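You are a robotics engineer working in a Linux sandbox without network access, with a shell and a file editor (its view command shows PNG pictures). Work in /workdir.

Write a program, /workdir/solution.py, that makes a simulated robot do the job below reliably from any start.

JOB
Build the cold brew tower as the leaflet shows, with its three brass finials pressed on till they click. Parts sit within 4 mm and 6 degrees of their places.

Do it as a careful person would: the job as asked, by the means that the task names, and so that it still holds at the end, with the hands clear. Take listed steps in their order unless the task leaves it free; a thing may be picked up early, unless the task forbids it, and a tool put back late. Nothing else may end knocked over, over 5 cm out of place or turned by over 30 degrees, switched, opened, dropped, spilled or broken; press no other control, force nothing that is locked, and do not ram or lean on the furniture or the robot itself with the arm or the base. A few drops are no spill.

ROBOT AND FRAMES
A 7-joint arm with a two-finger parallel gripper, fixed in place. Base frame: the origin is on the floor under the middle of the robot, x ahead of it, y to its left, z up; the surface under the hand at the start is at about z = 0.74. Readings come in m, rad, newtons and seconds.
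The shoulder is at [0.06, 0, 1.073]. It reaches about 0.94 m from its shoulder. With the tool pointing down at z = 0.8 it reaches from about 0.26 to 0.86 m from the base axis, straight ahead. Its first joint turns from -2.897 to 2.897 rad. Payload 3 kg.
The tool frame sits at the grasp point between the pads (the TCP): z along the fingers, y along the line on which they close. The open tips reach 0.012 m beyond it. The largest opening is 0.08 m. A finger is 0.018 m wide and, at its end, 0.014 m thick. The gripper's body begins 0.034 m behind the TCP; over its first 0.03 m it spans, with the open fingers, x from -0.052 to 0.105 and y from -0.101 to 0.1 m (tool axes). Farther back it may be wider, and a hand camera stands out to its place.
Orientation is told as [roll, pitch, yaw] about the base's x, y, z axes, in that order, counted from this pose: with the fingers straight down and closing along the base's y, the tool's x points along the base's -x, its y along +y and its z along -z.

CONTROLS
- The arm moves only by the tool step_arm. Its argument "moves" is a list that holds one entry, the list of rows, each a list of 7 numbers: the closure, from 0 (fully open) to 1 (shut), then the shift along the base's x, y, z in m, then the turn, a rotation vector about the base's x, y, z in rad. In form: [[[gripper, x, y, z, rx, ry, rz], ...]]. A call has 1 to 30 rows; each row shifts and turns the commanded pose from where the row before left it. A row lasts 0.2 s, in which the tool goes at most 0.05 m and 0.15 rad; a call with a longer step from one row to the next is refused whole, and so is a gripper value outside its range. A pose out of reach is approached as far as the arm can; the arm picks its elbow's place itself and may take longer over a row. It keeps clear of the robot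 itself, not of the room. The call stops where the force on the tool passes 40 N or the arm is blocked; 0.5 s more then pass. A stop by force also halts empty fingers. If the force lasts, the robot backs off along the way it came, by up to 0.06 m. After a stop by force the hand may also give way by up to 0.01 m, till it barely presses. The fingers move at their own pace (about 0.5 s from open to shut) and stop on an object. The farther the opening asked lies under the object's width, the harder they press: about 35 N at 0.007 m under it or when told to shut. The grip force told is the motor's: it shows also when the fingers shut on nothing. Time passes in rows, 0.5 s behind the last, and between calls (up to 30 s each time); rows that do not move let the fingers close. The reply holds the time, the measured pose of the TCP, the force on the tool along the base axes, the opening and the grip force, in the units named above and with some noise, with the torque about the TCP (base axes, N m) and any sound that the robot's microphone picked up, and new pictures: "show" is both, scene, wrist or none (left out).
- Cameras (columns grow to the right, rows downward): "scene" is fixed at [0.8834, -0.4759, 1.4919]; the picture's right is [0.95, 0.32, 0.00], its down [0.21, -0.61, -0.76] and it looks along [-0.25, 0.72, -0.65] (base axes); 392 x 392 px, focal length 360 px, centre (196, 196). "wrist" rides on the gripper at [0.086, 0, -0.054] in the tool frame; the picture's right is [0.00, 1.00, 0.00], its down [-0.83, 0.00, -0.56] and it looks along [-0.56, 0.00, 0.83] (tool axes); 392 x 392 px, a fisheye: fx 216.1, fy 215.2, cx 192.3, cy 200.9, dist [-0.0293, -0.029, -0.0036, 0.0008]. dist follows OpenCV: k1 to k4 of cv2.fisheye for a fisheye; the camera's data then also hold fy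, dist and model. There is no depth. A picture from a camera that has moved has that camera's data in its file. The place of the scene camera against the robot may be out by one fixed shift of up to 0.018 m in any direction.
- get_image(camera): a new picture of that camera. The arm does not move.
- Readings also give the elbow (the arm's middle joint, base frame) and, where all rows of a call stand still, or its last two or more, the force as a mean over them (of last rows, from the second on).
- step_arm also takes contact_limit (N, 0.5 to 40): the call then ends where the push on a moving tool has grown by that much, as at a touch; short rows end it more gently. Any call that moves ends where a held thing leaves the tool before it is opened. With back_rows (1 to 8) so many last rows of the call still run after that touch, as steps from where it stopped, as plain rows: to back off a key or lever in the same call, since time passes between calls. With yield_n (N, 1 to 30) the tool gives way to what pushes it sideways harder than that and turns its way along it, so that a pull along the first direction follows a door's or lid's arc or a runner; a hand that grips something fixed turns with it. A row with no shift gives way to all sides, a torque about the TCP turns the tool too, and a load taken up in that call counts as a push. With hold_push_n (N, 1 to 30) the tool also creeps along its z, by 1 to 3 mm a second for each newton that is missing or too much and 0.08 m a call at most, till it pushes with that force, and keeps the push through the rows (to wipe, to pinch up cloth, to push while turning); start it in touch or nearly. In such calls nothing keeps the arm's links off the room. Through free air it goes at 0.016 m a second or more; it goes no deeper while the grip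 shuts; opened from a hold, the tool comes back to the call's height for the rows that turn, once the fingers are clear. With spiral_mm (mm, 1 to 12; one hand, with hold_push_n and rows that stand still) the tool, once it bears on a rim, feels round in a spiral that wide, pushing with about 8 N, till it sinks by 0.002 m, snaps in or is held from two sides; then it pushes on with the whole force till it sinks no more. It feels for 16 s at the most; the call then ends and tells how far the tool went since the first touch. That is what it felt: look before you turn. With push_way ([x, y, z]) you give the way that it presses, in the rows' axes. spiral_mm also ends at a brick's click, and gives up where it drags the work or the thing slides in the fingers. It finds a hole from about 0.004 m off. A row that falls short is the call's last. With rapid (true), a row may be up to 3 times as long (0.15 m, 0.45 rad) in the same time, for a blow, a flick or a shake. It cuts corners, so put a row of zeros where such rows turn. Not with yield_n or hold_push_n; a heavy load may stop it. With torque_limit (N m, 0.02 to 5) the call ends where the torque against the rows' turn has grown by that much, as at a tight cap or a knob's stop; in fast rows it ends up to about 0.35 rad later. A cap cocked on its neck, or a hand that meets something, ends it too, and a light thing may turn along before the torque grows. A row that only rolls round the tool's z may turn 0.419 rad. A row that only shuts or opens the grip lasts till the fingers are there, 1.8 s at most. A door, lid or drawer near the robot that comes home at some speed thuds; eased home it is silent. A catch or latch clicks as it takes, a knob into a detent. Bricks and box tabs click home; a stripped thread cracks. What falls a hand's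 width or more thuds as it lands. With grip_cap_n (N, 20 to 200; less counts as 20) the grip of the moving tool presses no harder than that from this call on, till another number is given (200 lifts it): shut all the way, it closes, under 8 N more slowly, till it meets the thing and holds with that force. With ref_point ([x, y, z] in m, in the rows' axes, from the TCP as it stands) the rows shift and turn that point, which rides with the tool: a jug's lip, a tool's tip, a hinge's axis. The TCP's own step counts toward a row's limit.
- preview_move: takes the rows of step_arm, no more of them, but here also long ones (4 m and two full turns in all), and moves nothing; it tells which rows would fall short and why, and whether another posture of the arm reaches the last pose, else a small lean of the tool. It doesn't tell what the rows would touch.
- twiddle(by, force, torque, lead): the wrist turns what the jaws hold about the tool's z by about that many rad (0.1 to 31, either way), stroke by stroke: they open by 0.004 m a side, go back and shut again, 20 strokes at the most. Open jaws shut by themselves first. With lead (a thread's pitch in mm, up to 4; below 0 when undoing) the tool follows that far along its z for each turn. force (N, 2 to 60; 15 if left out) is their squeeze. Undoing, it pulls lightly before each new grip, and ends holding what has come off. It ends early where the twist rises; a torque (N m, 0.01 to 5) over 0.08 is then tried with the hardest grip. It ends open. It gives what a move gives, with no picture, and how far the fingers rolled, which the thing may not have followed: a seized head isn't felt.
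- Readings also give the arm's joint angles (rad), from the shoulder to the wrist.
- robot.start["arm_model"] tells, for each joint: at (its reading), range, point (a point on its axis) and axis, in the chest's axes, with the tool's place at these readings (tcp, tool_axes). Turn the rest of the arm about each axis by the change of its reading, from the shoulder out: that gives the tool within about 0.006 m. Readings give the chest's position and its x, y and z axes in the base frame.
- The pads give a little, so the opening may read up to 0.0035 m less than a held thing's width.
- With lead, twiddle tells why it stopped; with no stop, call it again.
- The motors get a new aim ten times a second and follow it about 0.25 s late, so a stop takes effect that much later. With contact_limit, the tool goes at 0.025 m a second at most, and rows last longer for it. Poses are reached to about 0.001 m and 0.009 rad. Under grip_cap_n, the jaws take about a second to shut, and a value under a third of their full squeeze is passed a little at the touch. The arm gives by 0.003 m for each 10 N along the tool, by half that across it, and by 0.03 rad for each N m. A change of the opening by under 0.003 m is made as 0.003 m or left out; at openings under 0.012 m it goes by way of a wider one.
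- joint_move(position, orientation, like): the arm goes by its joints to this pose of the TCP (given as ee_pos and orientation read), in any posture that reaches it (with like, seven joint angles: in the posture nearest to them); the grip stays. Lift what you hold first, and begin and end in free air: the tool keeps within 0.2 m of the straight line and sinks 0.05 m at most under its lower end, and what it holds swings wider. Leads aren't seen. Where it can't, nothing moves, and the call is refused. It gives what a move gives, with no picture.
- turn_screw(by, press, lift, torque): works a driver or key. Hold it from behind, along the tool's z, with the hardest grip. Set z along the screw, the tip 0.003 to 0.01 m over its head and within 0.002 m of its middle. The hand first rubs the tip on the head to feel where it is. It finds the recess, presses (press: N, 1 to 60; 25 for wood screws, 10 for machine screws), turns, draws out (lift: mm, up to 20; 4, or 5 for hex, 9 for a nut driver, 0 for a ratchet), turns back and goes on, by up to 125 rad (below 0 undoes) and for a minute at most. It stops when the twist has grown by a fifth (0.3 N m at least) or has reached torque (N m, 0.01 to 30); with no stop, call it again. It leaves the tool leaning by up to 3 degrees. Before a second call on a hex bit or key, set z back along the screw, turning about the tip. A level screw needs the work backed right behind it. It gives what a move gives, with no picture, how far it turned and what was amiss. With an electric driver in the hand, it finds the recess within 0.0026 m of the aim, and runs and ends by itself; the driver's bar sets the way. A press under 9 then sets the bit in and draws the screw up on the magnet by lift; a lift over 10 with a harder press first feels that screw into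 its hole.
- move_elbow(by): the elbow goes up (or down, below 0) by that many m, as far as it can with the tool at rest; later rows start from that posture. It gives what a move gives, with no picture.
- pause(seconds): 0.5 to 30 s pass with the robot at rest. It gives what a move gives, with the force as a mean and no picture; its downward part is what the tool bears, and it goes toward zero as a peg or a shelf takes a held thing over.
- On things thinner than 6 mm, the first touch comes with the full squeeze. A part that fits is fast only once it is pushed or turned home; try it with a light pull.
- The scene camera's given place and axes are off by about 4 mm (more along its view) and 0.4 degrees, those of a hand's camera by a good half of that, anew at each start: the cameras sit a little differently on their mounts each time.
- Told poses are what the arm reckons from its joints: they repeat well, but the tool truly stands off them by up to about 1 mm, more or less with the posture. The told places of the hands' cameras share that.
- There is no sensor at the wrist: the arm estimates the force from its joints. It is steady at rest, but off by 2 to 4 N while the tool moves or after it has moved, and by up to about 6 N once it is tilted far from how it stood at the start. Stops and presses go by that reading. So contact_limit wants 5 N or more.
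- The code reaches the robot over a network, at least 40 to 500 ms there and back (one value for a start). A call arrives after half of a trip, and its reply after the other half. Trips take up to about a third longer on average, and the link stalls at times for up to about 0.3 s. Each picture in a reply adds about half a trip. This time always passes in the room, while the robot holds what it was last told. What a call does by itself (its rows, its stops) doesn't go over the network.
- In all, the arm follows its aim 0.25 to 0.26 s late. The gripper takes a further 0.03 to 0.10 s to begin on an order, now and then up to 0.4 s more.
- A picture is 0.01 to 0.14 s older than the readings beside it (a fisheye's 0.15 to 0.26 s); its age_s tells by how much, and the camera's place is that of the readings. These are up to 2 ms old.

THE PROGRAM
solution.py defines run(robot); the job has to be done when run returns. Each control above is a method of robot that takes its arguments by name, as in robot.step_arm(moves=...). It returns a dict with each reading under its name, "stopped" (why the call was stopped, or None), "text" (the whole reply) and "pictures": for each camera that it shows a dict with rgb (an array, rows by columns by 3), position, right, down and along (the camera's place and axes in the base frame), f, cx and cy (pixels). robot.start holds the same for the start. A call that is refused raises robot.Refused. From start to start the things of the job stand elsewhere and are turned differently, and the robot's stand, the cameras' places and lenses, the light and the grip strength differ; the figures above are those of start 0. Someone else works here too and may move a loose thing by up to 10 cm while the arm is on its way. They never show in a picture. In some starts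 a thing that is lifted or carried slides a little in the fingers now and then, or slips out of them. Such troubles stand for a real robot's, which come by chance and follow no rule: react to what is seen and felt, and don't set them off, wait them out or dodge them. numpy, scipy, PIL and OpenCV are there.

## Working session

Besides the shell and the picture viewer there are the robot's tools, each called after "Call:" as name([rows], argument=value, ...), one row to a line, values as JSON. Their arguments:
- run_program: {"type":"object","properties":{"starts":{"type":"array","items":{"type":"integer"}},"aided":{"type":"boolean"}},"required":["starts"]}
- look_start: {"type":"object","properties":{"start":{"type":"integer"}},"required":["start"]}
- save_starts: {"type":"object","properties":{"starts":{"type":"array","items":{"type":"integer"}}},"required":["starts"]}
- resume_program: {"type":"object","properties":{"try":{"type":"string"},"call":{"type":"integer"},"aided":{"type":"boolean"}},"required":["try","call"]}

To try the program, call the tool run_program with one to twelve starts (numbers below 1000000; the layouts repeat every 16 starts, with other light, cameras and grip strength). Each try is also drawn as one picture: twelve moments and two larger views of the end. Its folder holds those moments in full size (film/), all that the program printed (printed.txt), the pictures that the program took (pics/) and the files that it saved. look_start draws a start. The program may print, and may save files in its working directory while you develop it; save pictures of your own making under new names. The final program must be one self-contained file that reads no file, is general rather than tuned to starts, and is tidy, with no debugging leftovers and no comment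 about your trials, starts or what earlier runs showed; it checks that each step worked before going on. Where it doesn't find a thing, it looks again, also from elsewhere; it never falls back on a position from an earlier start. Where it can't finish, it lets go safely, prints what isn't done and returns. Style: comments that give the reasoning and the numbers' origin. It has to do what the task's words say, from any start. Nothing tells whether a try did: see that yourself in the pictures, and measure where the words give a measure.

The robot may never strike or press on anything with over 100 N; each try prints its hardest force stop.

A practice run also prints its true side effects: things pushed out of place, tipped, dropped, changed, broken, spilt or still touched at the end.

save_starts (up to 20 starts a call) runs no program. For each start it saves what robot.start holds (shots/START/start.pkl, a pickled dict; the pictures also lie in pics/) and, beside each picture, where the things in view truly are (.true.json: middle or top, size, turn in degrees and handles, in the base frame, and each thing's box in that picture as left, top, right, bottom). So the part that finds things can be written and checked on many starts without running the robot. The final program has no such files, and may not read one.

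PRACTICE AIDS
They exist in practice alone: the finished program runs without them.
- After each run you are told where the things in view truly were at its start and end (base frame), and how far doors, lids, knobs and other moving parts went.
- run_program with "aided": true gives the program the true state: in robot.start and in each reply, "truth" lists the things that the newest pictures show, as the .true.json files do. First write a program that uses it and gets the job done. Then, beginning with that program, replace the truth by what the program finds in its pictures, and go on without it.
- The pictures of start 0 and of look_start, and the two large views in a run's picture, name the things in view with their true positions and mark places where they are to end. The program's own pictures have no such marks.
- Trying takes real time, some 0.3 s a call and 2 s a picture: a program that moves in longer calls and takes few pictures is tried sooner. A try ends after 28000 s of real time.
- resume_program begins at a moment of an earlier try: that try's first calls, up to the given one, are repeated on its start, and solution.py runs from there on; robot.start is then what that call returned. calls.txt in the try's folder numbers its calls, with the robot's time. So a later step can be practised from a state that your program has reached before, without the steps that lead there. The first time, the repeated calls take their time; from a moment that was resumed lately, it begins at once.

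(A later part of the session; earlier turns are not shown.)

```bash
cd /workdir; cat src/d_room.py src/e_arm.py
```

```text
# --------------------------------------------------------------------------
# Where the hand may go: reach, clearance, grips and routes.
# --------------------------------------------------------------------------

WRIST_REACH = 0.708         # shoulder to wrist; the links add up to 0.719
TWISTS = (-1.85, 3.4)       # tool yaw less azimuth that the last joint allows, 0.2 to spare
AMPLE = 0.012               # clearance beyond which a grip gets no better
TIGHT = 0.003               # least clearance that is accepted


def cross(a, b):
    return np.array([a[1] * b[2] - a[2] * b[1], a[2] * b[0] - a[0] * b[2], a[0] * b[1] - a[1] * b[0]])


def angle_about(axis, start, end):
    return np.arctan2(cross(start, end) @ axis, start @ end)


@dataclass
class Pose:
    """A pose of the tool.  At twist 0 the camera is on the robot's side of the
    fingers; a positive pitch raises the camera and tips the fingers toward it.
    The tool never rolls, so the pads stay flat on upright sides."""
    tcp: np.ndarray
    yaw: float
    pitch: float = 0.0

    @property
    def axes(self):
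        return turn(self.yaw, self.pitch) @ FINGERS_DOWN

    @property
    def twist(self):
        """Counted within the last joint's travel, so it is unambiguous."""
        middle = np.mean(TWISTS)
        return middle + wrap(self.yaw - polar(self.tcp)[1] - middle)

    @property
    def camera(self):
        return self.tcp + self.axes @ [0.086, 0, -0.054]

    def sees(self, point):
        """Whether the point is well inside the wrist picture, which ends at 0.92 rad."""
        sight = (point - self.camera) @ self.axes
        return sight @ [-0.56, 0, 0.83] > np.cos(0.72) * np.linalg.norm(sight)

    def moved(self, shift):
        return replace(self, tcp=self.tcp + shift)

    def at_height(self, z):
        return self.moved((z - self.tcp[2]) * UP)

    @cached_property
    def links(self):
        """Wrist and elbow, the wrist's cross axis and the forearm's axis, with the
        elbow at its highest.  From the arm's model: the wrist lies 0.207 behind
        the TCP and 0.088 aside, the links are 0.327 and 0.393 long, and the
        forearm's axis passes 0.21 rad over the elbow."""
        fingers, azimuth, dip = self.axes[:, 2], polar(self.tcp)[1], 0.5
        for _ in range(4):
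            ahead, level = turn(azimuth, dip).T[:2]
            left = cross(ahead, fingers)
            if ahead @ fingers > 0.85 and left @ level < 0:    # the wrist bends back rather than rolling over
                left = -left
            left += 0.01 * (level - fingers * (level @ fingers))
            left /= np.linalg.norm(left)
            wrist = self.tcp - 0.207 * fingers - 0.088 * cross(fingers, left)
            (r, azimuth), rise = polar(wrist), wrist[2] - SHOULDER[2]
            length = min(np.hypot(r, rise), 0.719)
            dip = 0.21 - np.arctan2(rise, r) + np.arccos(min((length ** 2 + 0.393 ** 2 - 0.327 ** 2) / (2 * length * 0.393), 1))
        return wrist, wrist - 0.393 * turn(azimuth, dip - 0.21)[:, 0], left, turn(azimuth, dip)[:, 0]

    @property
    def wrist_angles(self):
        """The angles of the last three joints."""
        wrist, _, left, ahead = self.links
        across, fingers, level = self.axes[:, 1], self.axes[:, 2], heading(polar(wrist)[1] + np.pi / 2)
        return (angle_about(ahead, level, left), angle_about(left, ahead, fingers),
                wrap(angle_about(fingers, left, across) + self.twist) - self.twist)

    def overreach(self):
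        return np.linalg.norm(self.links[0] - SHOULDER) - WRIST_REACH

    def possible(self):
        if self.overreach() > 0 or polar(self.links[0])[0] < 0.17:    # nearer, the hand meets the robot's column
            return False
        # A wrist that is nearly straight cannot tilt sideways; it bends back by 0.57 at most.
        roll, bend, spin = self.wrist_angles
        return (abs(roll) < (1.8 if bend > 0.45 else 0.4) and bend > -0.35
                and TWISTS[0] <= min(self.twist, -spin) and max(self.twist, -spin) <= TWISTS[1])

    def within_reach(self):
        pose = self
        while pose.overreach() > 0 and polar(pose.tcp)[0] > 0.3:
            pose = pose.moved(-heading(polar(pose.tcp)[1]) * (pose.overreach() + 0.001))
        return pose


def facing(tcp, twist, pitch=0.0):
    return Pose(np.array(tcp, float), polar(tcp)[1] + twist, pitch)


def box_points(x, y, z, step=0.007):
    """Points on the faces of a box, as balls of no size."""
    axes = [np.linspace(*limits, int(np.ceil(abs(limits[1] - limits[0]) / step)) + 1) for limits in (x, y, z)]
    grid = np.stack(np.meshgrid(*axes, [0.0], indexing="ij"), -1)[:, :, :, 0]
    skin = np.ones(grid.shape[:3], bool)
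    skin[1:-1, 1:-1, 1:-1] = False
    return grid[skin]


# The hand in tool axes as balls (x, y, z, r), from the data sheet and from
# scene pictures: body, its thicker top, a box at the back, the camera with its
# stalk, then the arm's last link and the handle on it.
HAND = np.vstack([box_points((-0.021, 0.021), (-0.101, 0.101), (-0.035, -0.065), 0.009),
                  box_points((-0.028, 0.028), (-0.101, 0.101), (-0.08, -0.115), 0.014),
                  box_points((-0.053, -0.028), (-0.016, 0.016), (-0.048, -0.09), 0.009),
                  box_points((0.07, 0.112), (-0.016, 0.016), (-0.048, -0.09), 0.009),
                  [[0.045, 0, -0.1, 0.018], [0.07, 0, -0.095, 0.018], [0, 0, -0.15, 0.048],
                   [0, -0.06, -0.14, 0.036], [0, 0, -0.21, 0.06]]])
FINGER = np.vstack([box_points((-0.010, 0.010), (0, 0.015), (0.0127, -0.008), 0.005),
                    box_points((-0.011, 0.011), (0.002, 0.022), (-0.014, -0.019), 0.006),
                    box_points((-0.011, 0.011), (0.002, 0.027), (-0.025, -0.035), 0.006)])


def hand_balls(opening, held=None):
    """The hand with its fingers, and with the part that it holds (in tool axes)."""
    finger = FINGER + [0, opening / 2, 0, 0]
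    balls = [HAND, finger, finger * [1, -1, 1, 1]]
    for x, y, r, bottom, top in held.shape.solid if held else ():
        bottom -= max(held.shape.overlap - 0.02, 0)    # it may have slid by more than a route leaves free
        # Rings up the side, and more under the bottom, where a pin could strike.
        rings = [(r, z) for z in np.linspace(bottom, top, 2 + int((top - bottom) / 0.015))]
        for radius, z in rings + [(radius, bottom) for radius in np.arange(r - 0.009, 0, -0.009)]:
            points = held.point(heading(np.linspace(0, 2 * np.pi, 6 + int(radius / 0.002), False)) * radius + [x, y, z])
            balls.append(np.c_[points, np.zeros(len(points))])
    return np.vstack(balls)


# The forearm as balls (to the left of the wrist, back from it, r), from scene
# pictures.  It holds the wrist by a wide plate on its left.
FOREARM = np.array([[0, 0, 0.056], [0.04, 0, 0.06], [0.08, 0, 0.06], [0.095, 0.05, 0.042], [0.09, 0.09, 0.036],
                    [0.08, 0.135, 0.036], [0.05, 0.18, 0.046], [0, 0.22, 0.062], [0, 0.28, 0.062], [0, 0.34, 0.07]])
SWAY = 0.012      # how far the forearm strays from the model with the elbow set right,
DRIFT = 0.032     # and after a long way, on which the elbow drifts aside


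def forearm_balls(pose, slack):
    wrist, _, left, ahead = pose.links
    return np.c_[wrist + FOREARM[:, :1] * left - FOREARM[:, 1:2] * ahead, FOREARM[:, 2] + slack]


class Room:
    """The fixed surroundings: the leaflet, and the wall behind the table."""

    def __init__(self, table_map, leaflet):
        self.cells, self.inland, self.leaflet = table_map.cells, table_map.inland, leaflet
        self.caution = 0.0    # more room is left after each unforeseen contact

    def from_edge(self, points):
        cell = (points[..., :2] - self.cells[0, 0, :2]) / CELL
        return sample(self.inland, np.clip(cell, 0, len(self.inland) - 1))

    def from_leaflet(self, points):
        if self.leaflet is None:
            return np.ones(points.shape[:-1])
        inward, aside, up = np.moveaxis((points - self.leaflet.at) @ self.leaflet.axes, -1, 0)
        # A sheet that rises at 60 degrees to 0.26; its ends are known less well.
        return np.max([0.5 * up - 0.866 * inward - 0.003, np.abs(aside) - LEAFLET_HALF - 0.015, up - 0.27], 0)

    def clearance(self, pose, balls, cylinders, slack=SWAY):
        """Least distance from hand and forearm to the cylinders and the room."""
        balls = np.vstack([np.c_[balls[:, :3] @ pose.axes.T + pose.tcp, balls[:, 3]], forearm_balls(pose, slack + self.caution)])
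        points, radii = balls[:, :3], balls[:, 3]
        bulk = np.r_[:len(HAND), -len(FOREARM):0]    # only fingers and part are meant to come near the table
        least = min((self.from_leaflet(points) - radii).min(), (points[bulk, 2] - radii[bulk]).min() - TABLE)
        far = np.hypot(*(points - SHOULDER)[:, :2].T) > 0.9    # only there can the table end at a wall
        if far.any():
            least = min(least, (self.from_edge(points[far]) - radii[far]).min())
        low = points[:, 2] - radii < cylinders[:, 4].max(initial=0) + 0.05
        if low.any():
            points, radii = points[low].astype(np.float32), radii[low]
            corner = np.abs(cylinders[:, :2] - pose.tcp[:2]).max(1) - cylinders[:, 2]
            x, y, r, bottom, top = cylinders[(corner < 0.22) | (cylinders[:, 4] > TABLE + 0.1)].T[:, :, None].astype(np.float32)
            out = np.hypot(points[:, 0] - x, points[:, 1] - y) - r
            over = np.maximum(points[:, 2] - top, bottom - points[:, 2])
            gaps = np.hypot(np.maximum(out, 0), np.maximum(over, 0)) + np.minimum(np.maximum(out, over), 0)
            least = (gaps - radii).min(initial=least)
        return least

    def shaft(self, pose, rise, balls, cylinders):
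        """Least clearance on the way straight up from a pose."""
        if not pose.possible() or not pose.moved(rise * UP).possible():
            return -1.0
        least = 1.0
        for lift in np.linspace(0, rise, 2 + int(rise / 0.02)):
            least = min(least, self.clearance(pose.moved(lift * UP), balls, cylinders))
            if least < 0:
                break
        return least

    def route(self, start, goal, balls, cylinders):
        """Legs of poses from start to goal: up, across and down, as low as is
        safe, and bowed toward the robot if the tower is in the way."""
        ends = [(pose, min(self.clearance(pose, balls, cylinders), 0.02)) for pose in (start, goal)]

        def spare(pose, slack):
            # 25 mm are wanted in passing; near the ends, what the ends allow.
            wanted = min([0.025 + self.caution]
                         + [gap - 0.002 + 0.3 * (apart(pose.tcp, end.tcp) + 0.1 * abs(wrap(pose.yaw - end.yaw)))
                            for end, gap in ends])
            return self.clearance(pose, balls, cylinders, slack) - wanted

        lowest, best = max(start.tcp[2], goal.tcp[2]), (-np.inf, None)
        far = apart(start.tcp, goal.tcp) > 0.11
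        slacks = SWAY, DRIFT if far or abs(start.twist - goal.twist) > 0.3 else SWAY, SWAY
        if far:
            lowest = max(lowest, passing_height(start, balls), passing_height(goal, balls))
        options = [(height, bow) for height in np.arange(lowest, max(lowest, 1.25) + 0.01, 0.025) for bow in (0, 0.12, 0.3)]
        for height, bow in sorted(options, key=lambda option: option[0] + 0.6 * option[1]):
            high = start.at_height(height), goal.at_height(height)
            legs = [sweep(start, high[0]), sweep(*high, bow), sweep(high[1], goal)]
            worst = np.inf
            for pose, slack in ((pose, slack) for leg, slack in zip(legs, slacks) for pose in leg):
                worst = min(worst, spare(pose, slack))
                if worst < best[0]:
                    break
            if worst >= 0:
                return legs
            best = max(best, (worst, legs), key=lambda b: b[0])
        if best[0] < -0.012:
            raise Trouble("no clear way for the hand")
        return best[1]


def passing_height(pose, balls):
    """Loose parts may be moved unseen, so long ways lead over the tallest (0.08)."""
    return TABLE + 0.09 - (balls[:, :3] @ pose.axes[2]).min()


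def sweep(start, goal, bow=0.0):
    """Poses round the shoulder from start to goal, 2.5 cm or 0.1 rad apart."""
    first, last = (np.array([*polar(pose.tcp), pose.tcp[2], pose.twist, pose.pitch]) for pose in (start, goal))
    change = np.abs(last - first)
    length = np.linalg.norm(change[:3] * [1, max(first[0], last[0]), 1]) + 2 * bow
    count = int(np.ceil(max(length / 0.025, (change[1] + change[3] + change[4]) / 0.1) - 1e-6))
    poses = []
    for share in np.arange(1, count + 1) / max(count, 1):
        r, azimuth, z, twist, pitch = first + share * (last - first)
        r = max(r - bow * np.sin(np.pi * share), min(r, 0.36))
        poses.append(Pose(heading(azimuth) * r + [*SHOULDER[:2], z], azimuth + twist, pitch).within_reach())
    return poses


@dataclass
class Grip:
    """How the tool stands to a part while that is upright.  arm is, for a shelf,
    the angle of the gripped arm from the tool's yaw.  Round parts are taken at
    their middle, or with the TCP a little behind it; a lying one maybe lower
    down than usual."""
    kind: str
    pitch: float
    arm: float = 0.0
    behind: float = 0.0
    lower: float = 0.0

    @property
    def opening(self):
        return SHAPES[self.kind].width + 0.010    # 5 mm a side to come down with

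    @property
    def hold(self):
        """Height of the pads' middle over the part's foot: as low as the fingertips
        may go, with the part's top still 3 mm from the palm."""
        shape = SHAPES[self.kind]
        r = max(r for _, _, r, _, top in shape.solid if top > shape.height - 0.002)
        by_palm = shape.height - (0.035 - r * abs(np.sin(self.pitch))) / np.cos(self.pitch)
        return max(shape.tips + tips_under_pads(self.pitch) - self.lower, by_palm)

    def pose(self, part, yaw):
        lean = lean_toward(part, yaw)
        pads = part.point([0, 0, self.hold]) + self.behind * heading(yaw)
        if part.lying:    # the fingertips stay 1 mm over what it lies on
            pads[2] = max(pads[2], part.lowest + 0.001 + tips_under_pads(self.pitch + lean))
        if self.kind == "shelf":
            pads += 0.053 * heading(yaw + self.arm)    # between the ring and the arm's hole
        # The middle of the pads lies 0.003 beyond the TCP.
        return Pose(pads + 0.003 * turn(yaw, self.pitch + lean)[:, 2], yaw, self.pitch + lean)

    def poses(self, part):
        if part.lying:
            yaws = part.yaw + np.array([0, np.pi])
        elif self.kind == "shelf":
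            yaws = part.yaw + THIRDS - self.arm
        else:
            yaws = polar(part.at)[1] + np.arange(-10, 20) * np.pi / 18
        return [self.pose(part, yaw) for yaw in yaws]


def tips_under_pads(pitch):
    """The fingertips end 0.0097 beyond the middle of the pads and are 0.018 wide."""
    return 0.0097 * np.cos(pitch) + 0.009 * abs(np.sin(pitch))


def lean_toward(part, yaw):
    """The pitch that a tool with this yaw needs to follow a lying part's lean."""
    return np.arctan2(part.axes[:, 2] @ heading(yaw), part.axes[2, 2]) if part.lying else 0.0


def in_tool(part, tcp, axes):
    return replace(part, at=(part.at - tcp) @ axes, axes=axes.T @ part.axes)


def in_room(held, tcp, axes):
    return replace(held, at=tcp + axes @ held.at, axes=axes @ held.axes)


# --------------------------------------------------------------------------
# The arm.
# --------------------------------------------------------------------------

FULL_OPENING = 0.08
TOUCH = 6.0    # N; the force reading wanders by up to 4 N while the arm moves


class Arm:
    """Turns poses into rows.  Rows count from the commanded pose, so that is
    kept here; after a stop it is wherever the tool has come to rest."""

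    def __init__(self, robot):
        self.robot = robot
        self.closure = float(np.clip(1 - robot.start["opening"] / FULL_OPENING, 0, 1))
        self.clicks = self.crashes = 0
        self.adopt(robot.start)

    def adopt(self, reply):
        self.reply = reply
        self.aim_tcp, self.aim_axes = self.tcp, self.axes

    @property
    def tcp(self):
        return np.array(self.reply["ee_pos"], float)

    @property
    def axes(self):
        return tool_axes(self.reply)

    @property
    def opening(self):
        return self.reply["opening"]

    @property
    def pose(self):
        """The commanded pose."""
        across, fingers = self.aim_axes[:, 1], self.aim_axes[:, 2]
        yaw = np.arctan2(-across[0], across[1])
        return Pose(self.aim_tcp, yaw, np.arctan2(-fingers @ heading(yaw), -fingers[2]))

    def rows_to(self, pose, step):
        shift = pose.tcp - self.aim_tcp
        rotation = Rotation.from_matrix(pose.axes @ self.aim_axes.T).as_rotvec()
        count = int(np.ceil(max(np.linalg.norm(shift) / step, np.linalg.norm(rotation) / 0.12, 1)))
        self.aim_tcp, self.aim_axes = pose.tcp, pose.axes
        return [[self.closure, *shift / count, *rotation / count]] * count

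    def move(self, poses=(), step=0.03, rest=0, show=None, **guard):
        """Go through the poses, then stand for rest rows.  Returns why the move
        was stopped, or None."""
        rows = [row for pose in poses for row in self.rows_to(pose, step)] + [[self.closure] + [0] * 6] * rest
        while rows:
            batch, rows = np.array(rows[:30], float).tolist(), rows[30:]
            extra = {"show": show} if show and not rows else {}
            try:
                self.reply = self.robot.step_arm(moves=[batch], **extra, **guard)
            except self.robot.Refused as refusal:
                self.adopt(self.reply)
                return f"refused: {refusal}"
            DEV.call(self, batch, guard)  #dev
            self.clicks += any(sound in str(self.reply.get("heard")) for sound in ("click", "snap"))
            self.crashes += "crash" in str(self.reply.get("heard"))
            why = self.reply["stopped"] or next((key for key in self.reply if key.startswith("out of reach")), None)
            if why:
                self.adopt(self.reply)
                return why
        # Free poses are reached to 1 mm and 0.009 rad; more means that a push has shifted the count.
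        if np.linalg.norm(self.tcp - self.aim_tcp) > 0.0013 or np.linalg.norm(self.axes - self.aim_axes) > 0.018:
            self.adopt(self.reply)
        return None

    def jaws(self, opening, **options):
        self.closure = float(np.clip(1 - opening / FULL_OPENING, 0, 1))
        return self.move(rest=3, **options)

    def straighten(self):
        """The elbow drifts aside as the hand goes round, which costs reach and
        swings the forearm.  Bring it back to its highest; the tool keeps its pose."""
        pose, angles = self.pose, np.array(self.reply["joint angles"])
        wrist, elbow = pose.links[:2]
        if np.linalg.norm(self.reply["elbow"] - elbow) < 0.025 or not pose.possible():
            return
        angles[[0, 2, 4, 5, 6]] = polar(wrist)[1], 0.0, *pose.wrist_angles
        before = np.linalg.norm(self.reply["elbow"] - elbow)  #dev
        try:
            self.adopt(self.robot.joint_move(position=pose.tcp.tolist(), orientation=[0.0, float(pose.pitch), float(pose.yaw)],
                                             like=angles.tolist()))
        except self.robot.Refused:
            self.adopt(self.robot.move_elbow(by=0.15))
            DEV.note("  !! joint_move refused")  #dev
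        DEV.note("elbow", before, np.linalg.norm(self.reply["elbow"] - elbow), np.array(self.reply["joint angles"]) - angles, (self.tcp - pose.tcp) * 1e3, self.reply["stopped"])  #dev
```

```bash
cd /workdir; cat src/f_plan.py
```

```text
# --------------------------------------------------------------------------
# The leaflet, and which part to take how.
# --------------------------------------------------------------------------

@dataclass
class Step:
    """One part to be set down.  Its gates are the heights of its foot over the
    seat at which it has to be lined up before it goes lower."""
    name: str
    kind: str
    hosts: tuple           # names of the parts that it sits on
    spot: tuple            # where its foot goes, in a host's frame
    gates: tuple
    caged: bool = False    # the hand has to reach down between the walnut posts
    guide: str = None      # a part to aim by where the host itself shows badly
    threads: str = None    # a rod that goes through its hole at the first gate
    place: Part = None     # the seat, if that is not on the tower

    def seat(self, tower):
        if self.place:
            return self.place
        points = np.array([tower[name].point(self.spot) for name in self.hosts])
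        middle, yaw = points.mean(0), tower["base"].yaw
        if len(points) == 3:
            yaw += np.mean(wrap(np.arctan2(*(points - middle)[:, 1::-1].T) - yaw, THIRDS[1]))
        return Part(self.kind, middle, turn(yaw), built=True)


def setting_down(place):
    """The step that sets a part on the table, or back into the rack."""
    return Step(f"{place.kind}, set aside", place.kind, (), (), (0.02 * place.racked,), place=place)


def leaflet_steps():
    """The leaflet's pictures 2 to 13.  Heights follow from the parts' sizes; the
    first gate of a caged part is where the hand's body passes the pins."""
    walnut, beech = (tuple(f"{wood} post {n}" for n in (1, 2, 3)) for wood in ("walnut", "beech"))
    return [*(Step(name, "walnut post", ("base",), (*way[:2] * PITCH, 0.010), (0.016,))
              for name, way in zip(walnut, heading(THIRDS))),
            Step("coaster", "coaster", ("base",), (0, 0, 0.022), (0.097, 0.004), caged=True),
            Step("carafe", "carafe", ("coaster",), (0, 0, 0.012), (0.057, 0.004), caged=True),
            Step("white lid", "white lid", ("carafe",), (0, 0, 0.066), (0.018, 0.006), caged=True),
            Step("lower shelf", "shelf", walnut, (0, 0, 0.136), (0.026,)),
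            Step("grounds glass", "grounds glass", ("lower shelf",), (0, 0, -0.008), (0.020,)),
            Step("filter", "filter", ("grounds glass",), (0, 0, 0.005), (0.051, 0.017)),
            Step("red lid", "red lid", ("grounds glass",), (0, 0, 0.050), (0.035, 0.006), threads="filter"),
            *(Step(name, "beech post", (under,), (0, 0, 0.148), (0.014,), guide="lower shelf")
              for name, under in zip(beech, walnut)),
            Step("upper shelf", "shelf", beech, (0, 0, 0.100), (0.022,)),
            *(Step(f"finial {n}", "finial", (under,), (0, 0, 0.112), (0.010,), guide="upper shelf")
              for n, under in enumerate(beech, 1)),
            Step("water glass", "water glass", ("upper shelf",), (0, 0, -0.008), (0.020,)),
            Step("needle", "needle", ("water glass",), (0, 0, 0.005), (0.070, 0.015)),
            Step("blue lid", "blue lid", ("water glass",), (0, 0, 0.069), (0.041, 0.006), threads="needle")]


PITCHES = np.radians([0, 10, -10, 18, -18, 26, -26, 34, -34, 42, -42, 50, -50])
ERECTING = np.r_[PITCHES[5:], np.radians([60, -60, 75, -75, 85, -85])]    # grips that also reach a lying part
STEEP = np.radians(22)    # with more tilt than this the camera sees the seat badly
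HOVER = 0.012             # a part is looked at this far over each gate
# These have a broad, flat foot and room for a tilted hand beside them.  If one
# falls over, it is stood on the table and taken anew, which is more exact.
STANDING_UP = ("beech post", "filter", "carafe", "grounds glass", "water glass")
TIPPY = ("walnut post", "needle")    # too slim a foot to be stood on the table


def loose(kind, parts):
    return [part for part in parts if part.kind == kind and not part.built]


def without(parts, *some):
    return [part for part in parts if part not in some]


def is_at(part, seat, within):
    """Whether a loose part stands at its seat on the tower."""
    return seat.built and np.linalg.norm(part.at - seat.at) < within and not part.lying


def lift_for(part):
    """From the grip up to where the fingertips are over the part, and a part from
    the rack is out of its hole even if it has slid."""
    return part.shape.width + 0.02 if part.lying else part.shape.overlap + 0.012 + 0.022 * part.racked


def grips_for(part, step):
    if part.lying and part.kind in STANDING_UP and not step.place:
        return []
    if part.lying:
        return [Grip(part.kind, pitch, lower=lower) for lower in np.arange(0, part.shape.tips, 0.04) for pitch in ERECTING]
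    if step.caged:
        return [Grip(part.kind, 0.0, behind=0.003)]
    return [Grip(part.kind, pitch, arm) for pitch in PITCHES for arm in ((0, np.pi) if part.kind == "shelf" else (0,))]


class Planner:
    def __init__(self, room, steps):
        self.room, self.steps = room, steps

    def best_pose(self, grip, part, cylinders, rise, near=0.0):
        """The tool's pose on the part with the most room, and its merit."""
        balls, best = hand_balls(grip.opening), (-np.inf, None)
        # On the tower and beside a lying part, the fingertips are meant to come
        # close over what the part rests on, so the room is judged from higher up.
        spare = 0.008 * part.built + 0.003 * part.lying
        for pose in sorted(grip.poses(part), key=lambda pose: abs(pose.twist - near)):
            cost = 0.0004 * abs(pose.twist - near)
            if AMPLE - cost <= best[0]:
                break
            room = self.room.shaft(pose.moved(spare * UP), rise, balls, cylinders)
            if room >= TIGHT and min(room, AMPLE) - cost > best[0]:
                best = min(room, AMPLE) - cost, pose
        return best

    def seat_pose(self, grip, step, seat, cylinders, near=0.0):
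        if step.caged:
            # The hand fits only with its camera in a gap and its back to a post,
            # turned by 0.03 in favour of its thicker end.
            poses = [grip.pose(seat, yaw) for yaw in seat.yaw + THIRDS + 0.03]
            return AMPLE, min((pose for pose in poses if pose.possible()), key=lambda pose: abs(pose.twist - 0.3))
        return self.best_pose(grip, seat, cylinders, step.gates[0] + HOVER, near)

    def plan(self, candidates, parts, step, seat, margin=0.0):
        """The best part, grip and pose to take one of the candidates with, such
        that the same grip also serves at the seat.  None if there is none."""
        best = (-np.inf, None)
        for part in candidates:
            cylinders = cylinders_of(without(parts, part)) + [0, 0, margin, 0, margin]
            for grip in grips_for(part, step):
                # Upright grips hold best, a shelf is best held under the camera, and a
                # post that is out of the rack goes first, before it is knocked about.
                cost = 0.008 * abs(grip.pitch) + 0.001 * grip.arm + 0.05 * grip.lower + 0.03 * part.racked
                if AMPLE - cost <= best[0]:
                    continue
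                if is_at(part, seat, 0.01):
                    merit, pose = self.seat_pose(grip, step, replace(seat, at=part.at), cylinders)
                else:
                    merit, pose = self.best_pose(grip, part, cylinders, lift_for(part))
                if merit - cost > best[0]:
                    merit = min(merit, self.seat_pose(grip, step, seat, cylinders)[0])
                if merit - cost > best[0]:
                    best = merit - cost, (part, grip, pose)
        return best[1]

    def foreseen(self, tower):
        """The tower as it will stand in the end."""
        tower = dict(tower)
        for step in self.steps:
            if step.name not in tower:
                tower[step.name] = step.seat(tower)
        return tower

    def free_spots(self, part, cylinders, size):
        """The roomiest spots within easy reach, near ones first, 4 cm apart."""
        cells = self.room.cells[::10, ::10].reshape(-1, 3)
        gaps = (np.hypot(*(cells[:, None, :2] - cylinders[:, :2]).T) - cylinders[:, 2:3]).min(0)
        room = np.min([gaps, self.room.from_edge(cells) - 0.02, self.room.from_leaflet(cells)], 0) - size
        reach = np.hypot(*(cells - SHOULDER)[:, :2].T)
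        merit = np.minimum(room, 0.07) - 0.03 * np.hypot(*(cells - part.at)[:, :2].T)
        usable, spots = np.flatnonzero((room > 0.015) & (reach > 0.38) & (reach < 0.74)), []
        for cell in cells[usable[np.argsort(-merit[usable])]]:
            if len(spots) < 25 and all(apart(cell, spot) > 0.039 for spot in spots):
                spots.append(cell)
        return spots

    def parking(self, part, parts, tower):
        """The step that moves the part to a spot where it is easy to take when the
        tower stands; a lying part that cannot be stood up is laid down there.
        None if it cannot be moved."""
        now = cylinders_of(without(parts, part))
        later = np.vstack([now, cylinders_of(self.foreseen(tower).values())])
        grips = [grip for grip in grips_for(part, setting_down(part)) if self.best_pose(grip, part, now, lift_for(part))[1]]
        stands = part.kind in STANDING_UP or not (part.lying or part.kind in TIPPY)
        leans = [0.0] * stands + [part.shape.lies] * bool(part.lying or not stands)
        for lean in leans if grips else ():
            size = part.shape.height / 2 if lean else np.abs(np.array(part.shape.solid)[:, :3]).sum(1).max()
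            turns = np.arange(4) * (np.pi / 2 if lean else np.pi / 6) if lean or part.kind == "shelf" else (0.0,)
            for cell in self.free_spots(part, later, size):
                for spot in (resting(part.kind, cell, polar(cell)[1] + np.pi + angle, lean) for angle in turns):
                    easy = Grip(part.kind, -np.pi / 4 if lean else 0.0)
                    if (self.best_pose(easy, spot, later, 0.06)[0] > 0.008
                            and any(self.best_pose(grip, spot, now, 0.04)[0] > 0.005 for grip in grips)):
                        return setting_down(spot)
        return None

    def clearing(self, parts, tower, parked):
        """A loose part that should be moved now, with the step for that: one that
        could not be taken at its turn, because it has fallen over, is too far for
        an upright grip, behind the tower or hemmed in; or else what hems it in."""
        seats, then = self.foreseen(tower), list(parts)
        for step in (step for step in self.steps if step.name not in tower):
            candidates, seat = loose(step.kind, then), seats[step.name]
            movable = [part for part in then if not (part.built or part.kind == "rack" or part in parked)]
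            plan = self.plan(candidates, then, step, seat, margin=0.002)
            if plan is None:
                suspects = chain((part for part in candidates if not part.racked),
                                 self.blockers(candidates, movable, then, parts, step, seats))
            else:
                suspects = [plan[0]] if abs(plan[1].pitch) > STEEP and not (plan[0].lying or plan[0].racked) else []
            for part in suspects:
                if part in movable and (parking := self.parking(part, parts, tower)):
                    return part, parking
            then = without(then, plan[0] if plan else candidates[0]) + [seat]
        return None

    def blockers(self, candidates, movable, then, now, step, seats):
        """The fewest neighbours that have to go so that a candidate can be taken at
        its turn, or at least be moved, then or now.  The rack is emptied last."""
        for part in candidates:
            near = sorted(without(movable, part), key=lambda other: apart(other.middle, part.middle))[:7]
            for parts, goal in ((then, step), (then, setting_down(part)), (now, setting_down(part))):
                if self.plan([part], without(parts, *near), goal, goal.seat(seats)):
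                    for other in sorted(near[::-1], key=lambda other: not other.racked):
                        if self.plan([part], without(parts, *without(near, other)), goal, goal.seat(seats)):
                            near.remove(other)
                    yield from near
                    return
```

```bash
cd /workdir; cat src/g_bench.py
```

```text
# --------------------------------------------------------------------------
# Moving about the table and keeping track of what stands on it.
# --------------------------------------------------------------------------

FOUND = 0.55    # map score from which the base is believed
SURE = 0.42     # share of its outline that a part must show to count as found anew


class Bench:
    def __init__(self, robot):
        self.arm = Arm(robot)
        self.start = robot.start
        self.mount = np.zeros(7)
        self.room = None
        self.parts = []       # all that stands on the table or in the tower
        self.tower = {}       # name -> part, for what is built
        self.held = None      # the part in the hand, in tool axes
        self.haunts = []      # where it comes from and where it is to go
        self.missing = []     # parts that are yet to be found again, each with guesses
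        self.way_out = None   # height to rise to before the hand may go sideways
        self.parked = []      # loose parts that have been moved to a better spot
        self.changed = True   # loose parts have moved since the last planning

    def besides(self, *parts):
        """All that could hide the given parts."""
        return without(self.parts, *parts) + ([self.held_part()] if self.held else [])

    def balls(self):
        return hand_balls(max(self.arm.opening, FULL_OPENING * (1 - self.arm.closure)), self.held)

    def held_part(self):
        return in_room(self.held, self.arm.tcp, self.arm.axes)

    def attempt(self, poses, **options):
        """A move that may be stopped; returns why.  Losing the part is trouble."""
        why = self.arm.move(poses, **options)
        if why and "left the tool" in why:
            # The jaws tell for sure: a sliding post may yet be caught by its pin.
            # With no part held, this is a late word of a loss that they have shown.
            why = self.arm.move(rest=3) or why if self.held else self.arm.move(poses, **options)
        if self.held and self.arm.opening < 0.004:    # the thinnest stem is 0.008
            part, self.held = self.held_part(), None
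            under = [top for x, y, r, _, top in cylinders_of(self.parts) if apart(part.at, (x, y)) < r and top < part.at[2] + 0.005]
            self.missing.append((resting(part.kind, part.middle, part.yaw, floor=max(under, default=TABLE)), self.haunts))
            self.arm.jaws(part.shape.width + 0.01)
            raise Trouble(f"the {part.kind} slipped out of the fingers")
        return why

    def go(self, poses, **options):
        why = self.attempt(poses, **options)
        if why:
            raise Trouble(why)

    def rise(self, pose):
        """Straight up to the pose's height.  After a push, the first try only
        takes the load off, as the commanded pose lies deep."""
        for _ in range(3):
            if self.arm.tcp[2] < pose.tcp[2] - 0.002:
                self.go([replace(pose, tcp=self.arm.pose.at_height(pose.tcp[2]).tcp)], step=0.006)

    def follow(self, path, **options):
        """Go along a path through free air, and 5 cm back if something is there."""
        start = self.arm.pose
        why = self.attempt(path, **options)
        if why:
            path = [start] + path
            reached = np.argmin([np.linalg.norm(pose.tcp - self.arm.tcp) + 0.1 * abs(wrap(pose.yaw - self.arm.pose.yaw))
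                                 for pose in path])
            self.attempt(path[max(reached - 2, 0):max(reached, 1)][::-1], step=0.01)
            if "force" in why or "blocked" in why:
                self.room.caution += 0.01
            self.arm.straighten()
            raise Trouble(why)

    def travel(self, goal, **options):
        """Go to a free pose round whatever is in the way."""
        if self.way_out:
            self.rise(self.arm.pose.at_height(self.way_out))
            self.way_out = None
        up, across, down = self.room.route(self.arm.pose, goal, self.balls(), cylinders_of(self.parts))
        # A repeated pose makes a still row, which keeps the arm from cutting the corner.
        path = up + up[-1:] + across + across[-1:]
        if len(across) > 4:
            self.follow(path)
            self.arm.straighten()
            path = []
        self.follow(path + down + [goal], **options)

    def view(self):
        return View(self.arm.reply, "wrist", self.mount)

    def look(self, pose=None):
        """A wrist picture; it is up to 0.26 s old, so the arm rests first."""
        if pose is None:
            self.go([], rest=1, show="wrist")
        else:
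            self.travel(pose, rest=2, show="wrist")
        return self.view()

    def outlook(self, pose, target, lowest, overhead=False):
        """A free pose like the given one, but higher, that has the target in view;
        None if there is none.  Overhead puts the camera as nearly over it as may
        be: from there, an error in height does not turn into one in position."""
        balls, cylinders = self.balls(), cylinders_of(self.parts)
        options = [(share, lift) for share in (1, 0.7, 0.4, 0)[0 if overhead else 3:] for lift in np.arange(0, 0.3, 0.015)]
        for share, lift in sorted(options, key=lambda option: option[1] - 0.12 * option[0]):
            found = pose.at_height(lowest + lift).moved(share * (target - pose.camera) * [1, 1, 0]).within_reach()
            if found.possible() and found.sees(target) and self.room.clearance(found, balls, cylinders) > 0.01:
                return found
        return None

    # ---- the survey ----

    def scan(self, stops):
        """Pictures from 0.25 over the table, which is above all loose parts."""
        views = []
        for r, azimuth, twist in stops:
            pose = facing(heading(azimuth) * r + [*SHOULDER[:2], TABLE + 0.25], twist)
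            self.go(sweep(self.arm.pose, pose), rest=2, show="wrist")
            views.append(self.view())
        self.arm.straighten()
        return views

    def survey(self):
        """Find the base, calibrate the camera on it and map everything else."""
        views = [View(self.start, camera, self.mount) for camera in ("scene", "wrist")]
        base, score = TableMap(views, SHOULDER, 0.9).find("base", [])
        if score < FOUND:
            views = self.scan((0.55, azimuth, 0) for azimuth in np.arange(1.8, -1.9, -0.6))
            base, score = TableMap(views, SHOULDER, 0.9).find("base", [])
        if score < FOUND:
            raise Trouble("the base is nowhere to be seen")
        fan = polar(base.at)[1] + np.linspace(0.75, -0.75, 5)
        views = self.scan([(0.42, azimuth, 0) for azimuth in fan] + [(0.66, azimuth, 0) for azimuth in fan[::-1]]
                          + [(0.70, azimuth, np.pi) for azimuth in fan])

        base, _ = TableMap(views, base.at, 0.2).find("base", [])
        middle = base.point([[0, 0, 0.026]])
        near = [view for view in views if apart(view.eye, base.at) < 0.27 and view.shows(view.project(middle))[0]]
        self.mount, base, support = calibrate(near, self.base_in(near, base, []), [], self.mount, 1.0)
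        DEV.note("calibrated", self.mount * 1e3, base.at, base.yaw, support)  #dev
        if support < SEEN:
            raise Trouble("the base's outline does not fit the pictures")
        for view in views:
            view.remount(self.mount)
        self.tower["base"] = base = replace(base, built=True)
        self.map_table(views, base)

    @staticmethod
    def base_in(views, base, others):
        """The base's exact place, from a rough one, and the turn at which three
        spots on the pitch circle are darker than the wood round them."""
        nearest = nearest_views(views, base)[0]
        found, _ = measure([nearest], base, others, (0.01, 0.01, 0.01, 0, 0, 0),
                           [(0, span(0.012, 0.002)), (1, span(0.012, 0.002)), (2, span(0.008, 0.004))])
        red = np.log(nearest.rgb[..., 0] + 6)
        spots = cv2.GaussianBlur(red, (0, 0), 1.5) - cv2.GaussianBlur(red, (0, 0), 5)
        yaws = span(np.pi / 3, 0.01)
        holes = found.point(heading(yaws[:, None] + THIRDS) * PITCH + 0.026 * UP)
        return resting("base", found.at, found.yaw + yaws[sample(spots, nearest.project(holes)).sum(1).argmin()])

    def refine_mount(self):
        """Views of the base from four sides and two heights pin the camera's
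        mount down at working distance."""
        base = self.tower["base"]
        for _ in range(3):
            views = []
            for twist, height in ((np.pi, 0.2), (np.pi, 0.09), (np.pi / 2, 0.09), (0, 0.09), (-np.pi / 2, 0.09), (0, 0.2)):
                pose = facing(base.at, twist)
                if pose := self.outlook(pose.moved(0.05 * heading(pose.yaw)), base.middle, TABLE + height):
                    views.append(self.look(pose))
                    if not self.is_there(base, views[-1], 0.004):
                        break
            else:
                self.mount, found, support = calibrate(views, base, self.besides(base), self.mount, 0.5)
                DEV.note("calibrated", self.mount * 1e3, found.at, found.yaw, support)  #dev
                base.at, base.axes = found.at, found.axes
                return
        raise Trouble("the base did not stay where it was seen")

    def map_table(self, views, base):
        table = TableMap(views, base.at, 0.6)
        leaflet, score = table.find("leaflet", [])
        self.room = Room(table, leaflet if score > 0.4 else None)
        rack, _ = table.find("rack", [base])
        self.parts = [base, rack, *self.rack_contents(rack, views)]
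        for kind in LOOSE_KINDS:
            part, score = table.find(kind, self.parts)
            DEV.note("found", kind, part.at, round(score, 2))  #dev
            if score < 0.8:    # its colour leaves a doubt, so its outline decides
                part, score = max((fit_standing(nearest_views(views, place)[:3], place, self.parts, 0.008)
                                   for place, _ in table.places(kind, self.parts, 5)), key=lambda fit: fit[1])
                DEV.note("  !! outline", kind, part.at, round(score, 2))  #dev
            if score < SEEN:    # the search then spreads out from the base
                self.missing.append((resting(kind, base.at), []))
            else:
                self.parts.append(resting(kind, part.at, part.yaw))

    def rack_contents(self, rack, views):
        """The rack's outline fits either way round; its posts tell which."""
        views = nearest_views(views, rack)[:4]
        found, _ = measure(views, rack, [], (0.005, 0.005, 0, 0, 0, 0.05),
                           [(0, span(0.008, 0.002)), (1, span(0.008, 0.002)), (5, span(0.08, 0.02))])
        rack.at, rack.axes = found.at, found.axes
        best = (-1, [])
        for flip in (1, -1):
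            posts = [Part(kind, rack.point(np.multiply(spot, (flip, flip, 1))), np.eye(3), racked=True)
                     for kind, spot in RACK_PLACES]
            support = np.mean([measure(views, post, [rack], (0.001, 0.001, 0, 0, 0, 0))[1] for post in posts])
            DEV.note("rack", flip, support)  #dev
            best = max(best, (support, posts), key=lambda b: b[0])
        return best[1]

    # ---- keeping track ----

    @staticmethod
    def locate(part, view, others):
        """The part as a close view shows it, and the share of its outline that was found."""
        turns = part.kind in PERIODS or part.lying
        search = [(0, span(0.007, 0.001)), (1, span(0.007, 0.001))] + [(5, span(0.06, 0.03))] * int(turns)
        found, support = measure([view], part, others, (0.004, 0.004, 0.0006, 0, 0, 0.05 * turns), search, pivot=part.middle)
        DEV.fit("locate", view, part, found, support, others)  #dev
        return replace(found, at=np.r_[found.at[:2], part.at[2]]), support

    def is_there(self, part, view, within, adopt=False):
        """Whether the part is within so much of its believed place.  If not, or if
        told to, it takes the place where it is seen; if it is gone, it is sought."""
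        before = part.middle
        found, support = self.locate(part, view, self.besides(part))
        if support < SEEN:
            self.find_again(part)
        elif adopt or apart(before, found.middle) > within:
            part.at, part.axes = found.at, found.axes
        return np.linalg.norm(before - part.middle) < within

    def neighbours_there(self, part, view):
        """Make sure that the loose parts round this one are still where they were,
        as the hand is about to pass close by them."""
        return all(self.is_there(other, view, 0.006) for other in without(self.parts, part)
                   if other.kind in LOOSE_KINDS and not other.built and apart(other.at, part.at) < 0.2
                   and in_sight(view, other, self.besides(other)) > 0.45)

    def search_stops(self, middle):
        """The middle, then rings round it: someone moves a thing by up to 0.1, and
        a fallen post may roll on to the table's end."""
        stops = np.array([middle + r * heading(angle) for r, count in ((0, 1), (0.1, 3), (0.27, 6), (0.5, 10))
                          for angle in np.arange(count) * 2 * np.pi / count]) * [1, 1, 0] + TABLE * UP
        reach = np.hypot(*(stops - SHOULDER)[:, :2].T)
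        return stops[(self.room.from_edge(stops) > -0.05) & (reach > 0.34) & (reach < 1.0)]

    def search(self, part, others, guesses):
        """Look down on one stop after another, from over the tallest loose part,
        until something fits the part's outline and still does from close by."""
        views, doubted = [], []
        for stop in self.search_stops(part.middle):
            if not (pose := self.outlook(facing(stop, 0.0), stop, TABLE + max(part.shape.height + 0.06, 0.21))):
                continue
            views.append(self.look(pose))
            found, support = recognise(views[-3:], part, others, stop, 0.22, guesses)
            DEV.note("again", part.kind, found.middle, "lean %.2f sup %.2f" % (found.lean, support))  #dev
            if (support < SEEN or self.room.from_edge(found.middle[None])[0] < -0.02
                    or any(apart(found.middle, place) < 0.01 for place in doubted)):
                continue
            # Its height shows between a view from aside, across a rod, and one from overhead.
            pose = facing(found.middle, wrap(found.yaw + np.pi / 2 - polar(found.middle)[1], np.pi) * found.lying)
            lowest = max(found.cylinders()[:, 4].max() + 0.03, TABLE + 0.1)
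            poses = [self.outlook(pose.moved(-0.04 * heading(pose.yaw)), found.middle, lowest),
                     self.outlook(pose, found.middle, lowest, overhead=True)]
            views += [self.look(pose) for pose in poses if pose]
            doubted.append(found.middle)
            found, support = recognise(views[-2:], part, others, found.middle, 0.1, [found])
            DEV.note("again close", part.kind, found.middle, "lean %.2f yaw %.2f sup %.2f" % (found.lean, found.yaw, support))  #dev
            if support >= SURE and max(self.locate(found, view, others)[1] for view in views[-2:]) >= SEEN:
                return self.base_in(views, found, others) if part.kind == "base" else found
        raise Trouble(f"the {part.kind} is nowhere to be seen")

    def find_again(self, part, guesses=()):
        """Find a part that has fallen or has been moved.  The tower moves as a whole,
        and so does the rack with what stands in it."""
        group = list(self.tower.values()) if part.built else [part]
        if part.racked:
            group = loose("rack", self.parts) + [other for other in self.parts if other.racked]
        before = as_one(group) if part.built or part.racked else replace(part)
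        found = self.search(before, without(self.parts, *group), [before, *guesses])
        if part.built or part.racked:
            carry_along(group, before, found)
        else:
            part.at, part.axes, part.racked = found.at, found.axes, found.racked
        if part not in self.parts:
            self.parts.append(part)
        if np.linalg.norm(before.middle - found.middle) > 0.01 or found.lying:
            self.changed, self.parked = True, []


def nearest_views(views, part):
    return sorted(views, key=lambda view: apart(view.eye, part.at))


def carry_along(group, before, after):
    """Move the parts of a group over the table as one of them has moved."""
    rotation, origin, goal = turn(after.yaw - before.yaw), before.at, np.r_[after.at[:2], before.at[2]]
    for member in group:
        member.at, member.axes = goal + rotation @ (member.at - origin), rotation @ member.axes
```

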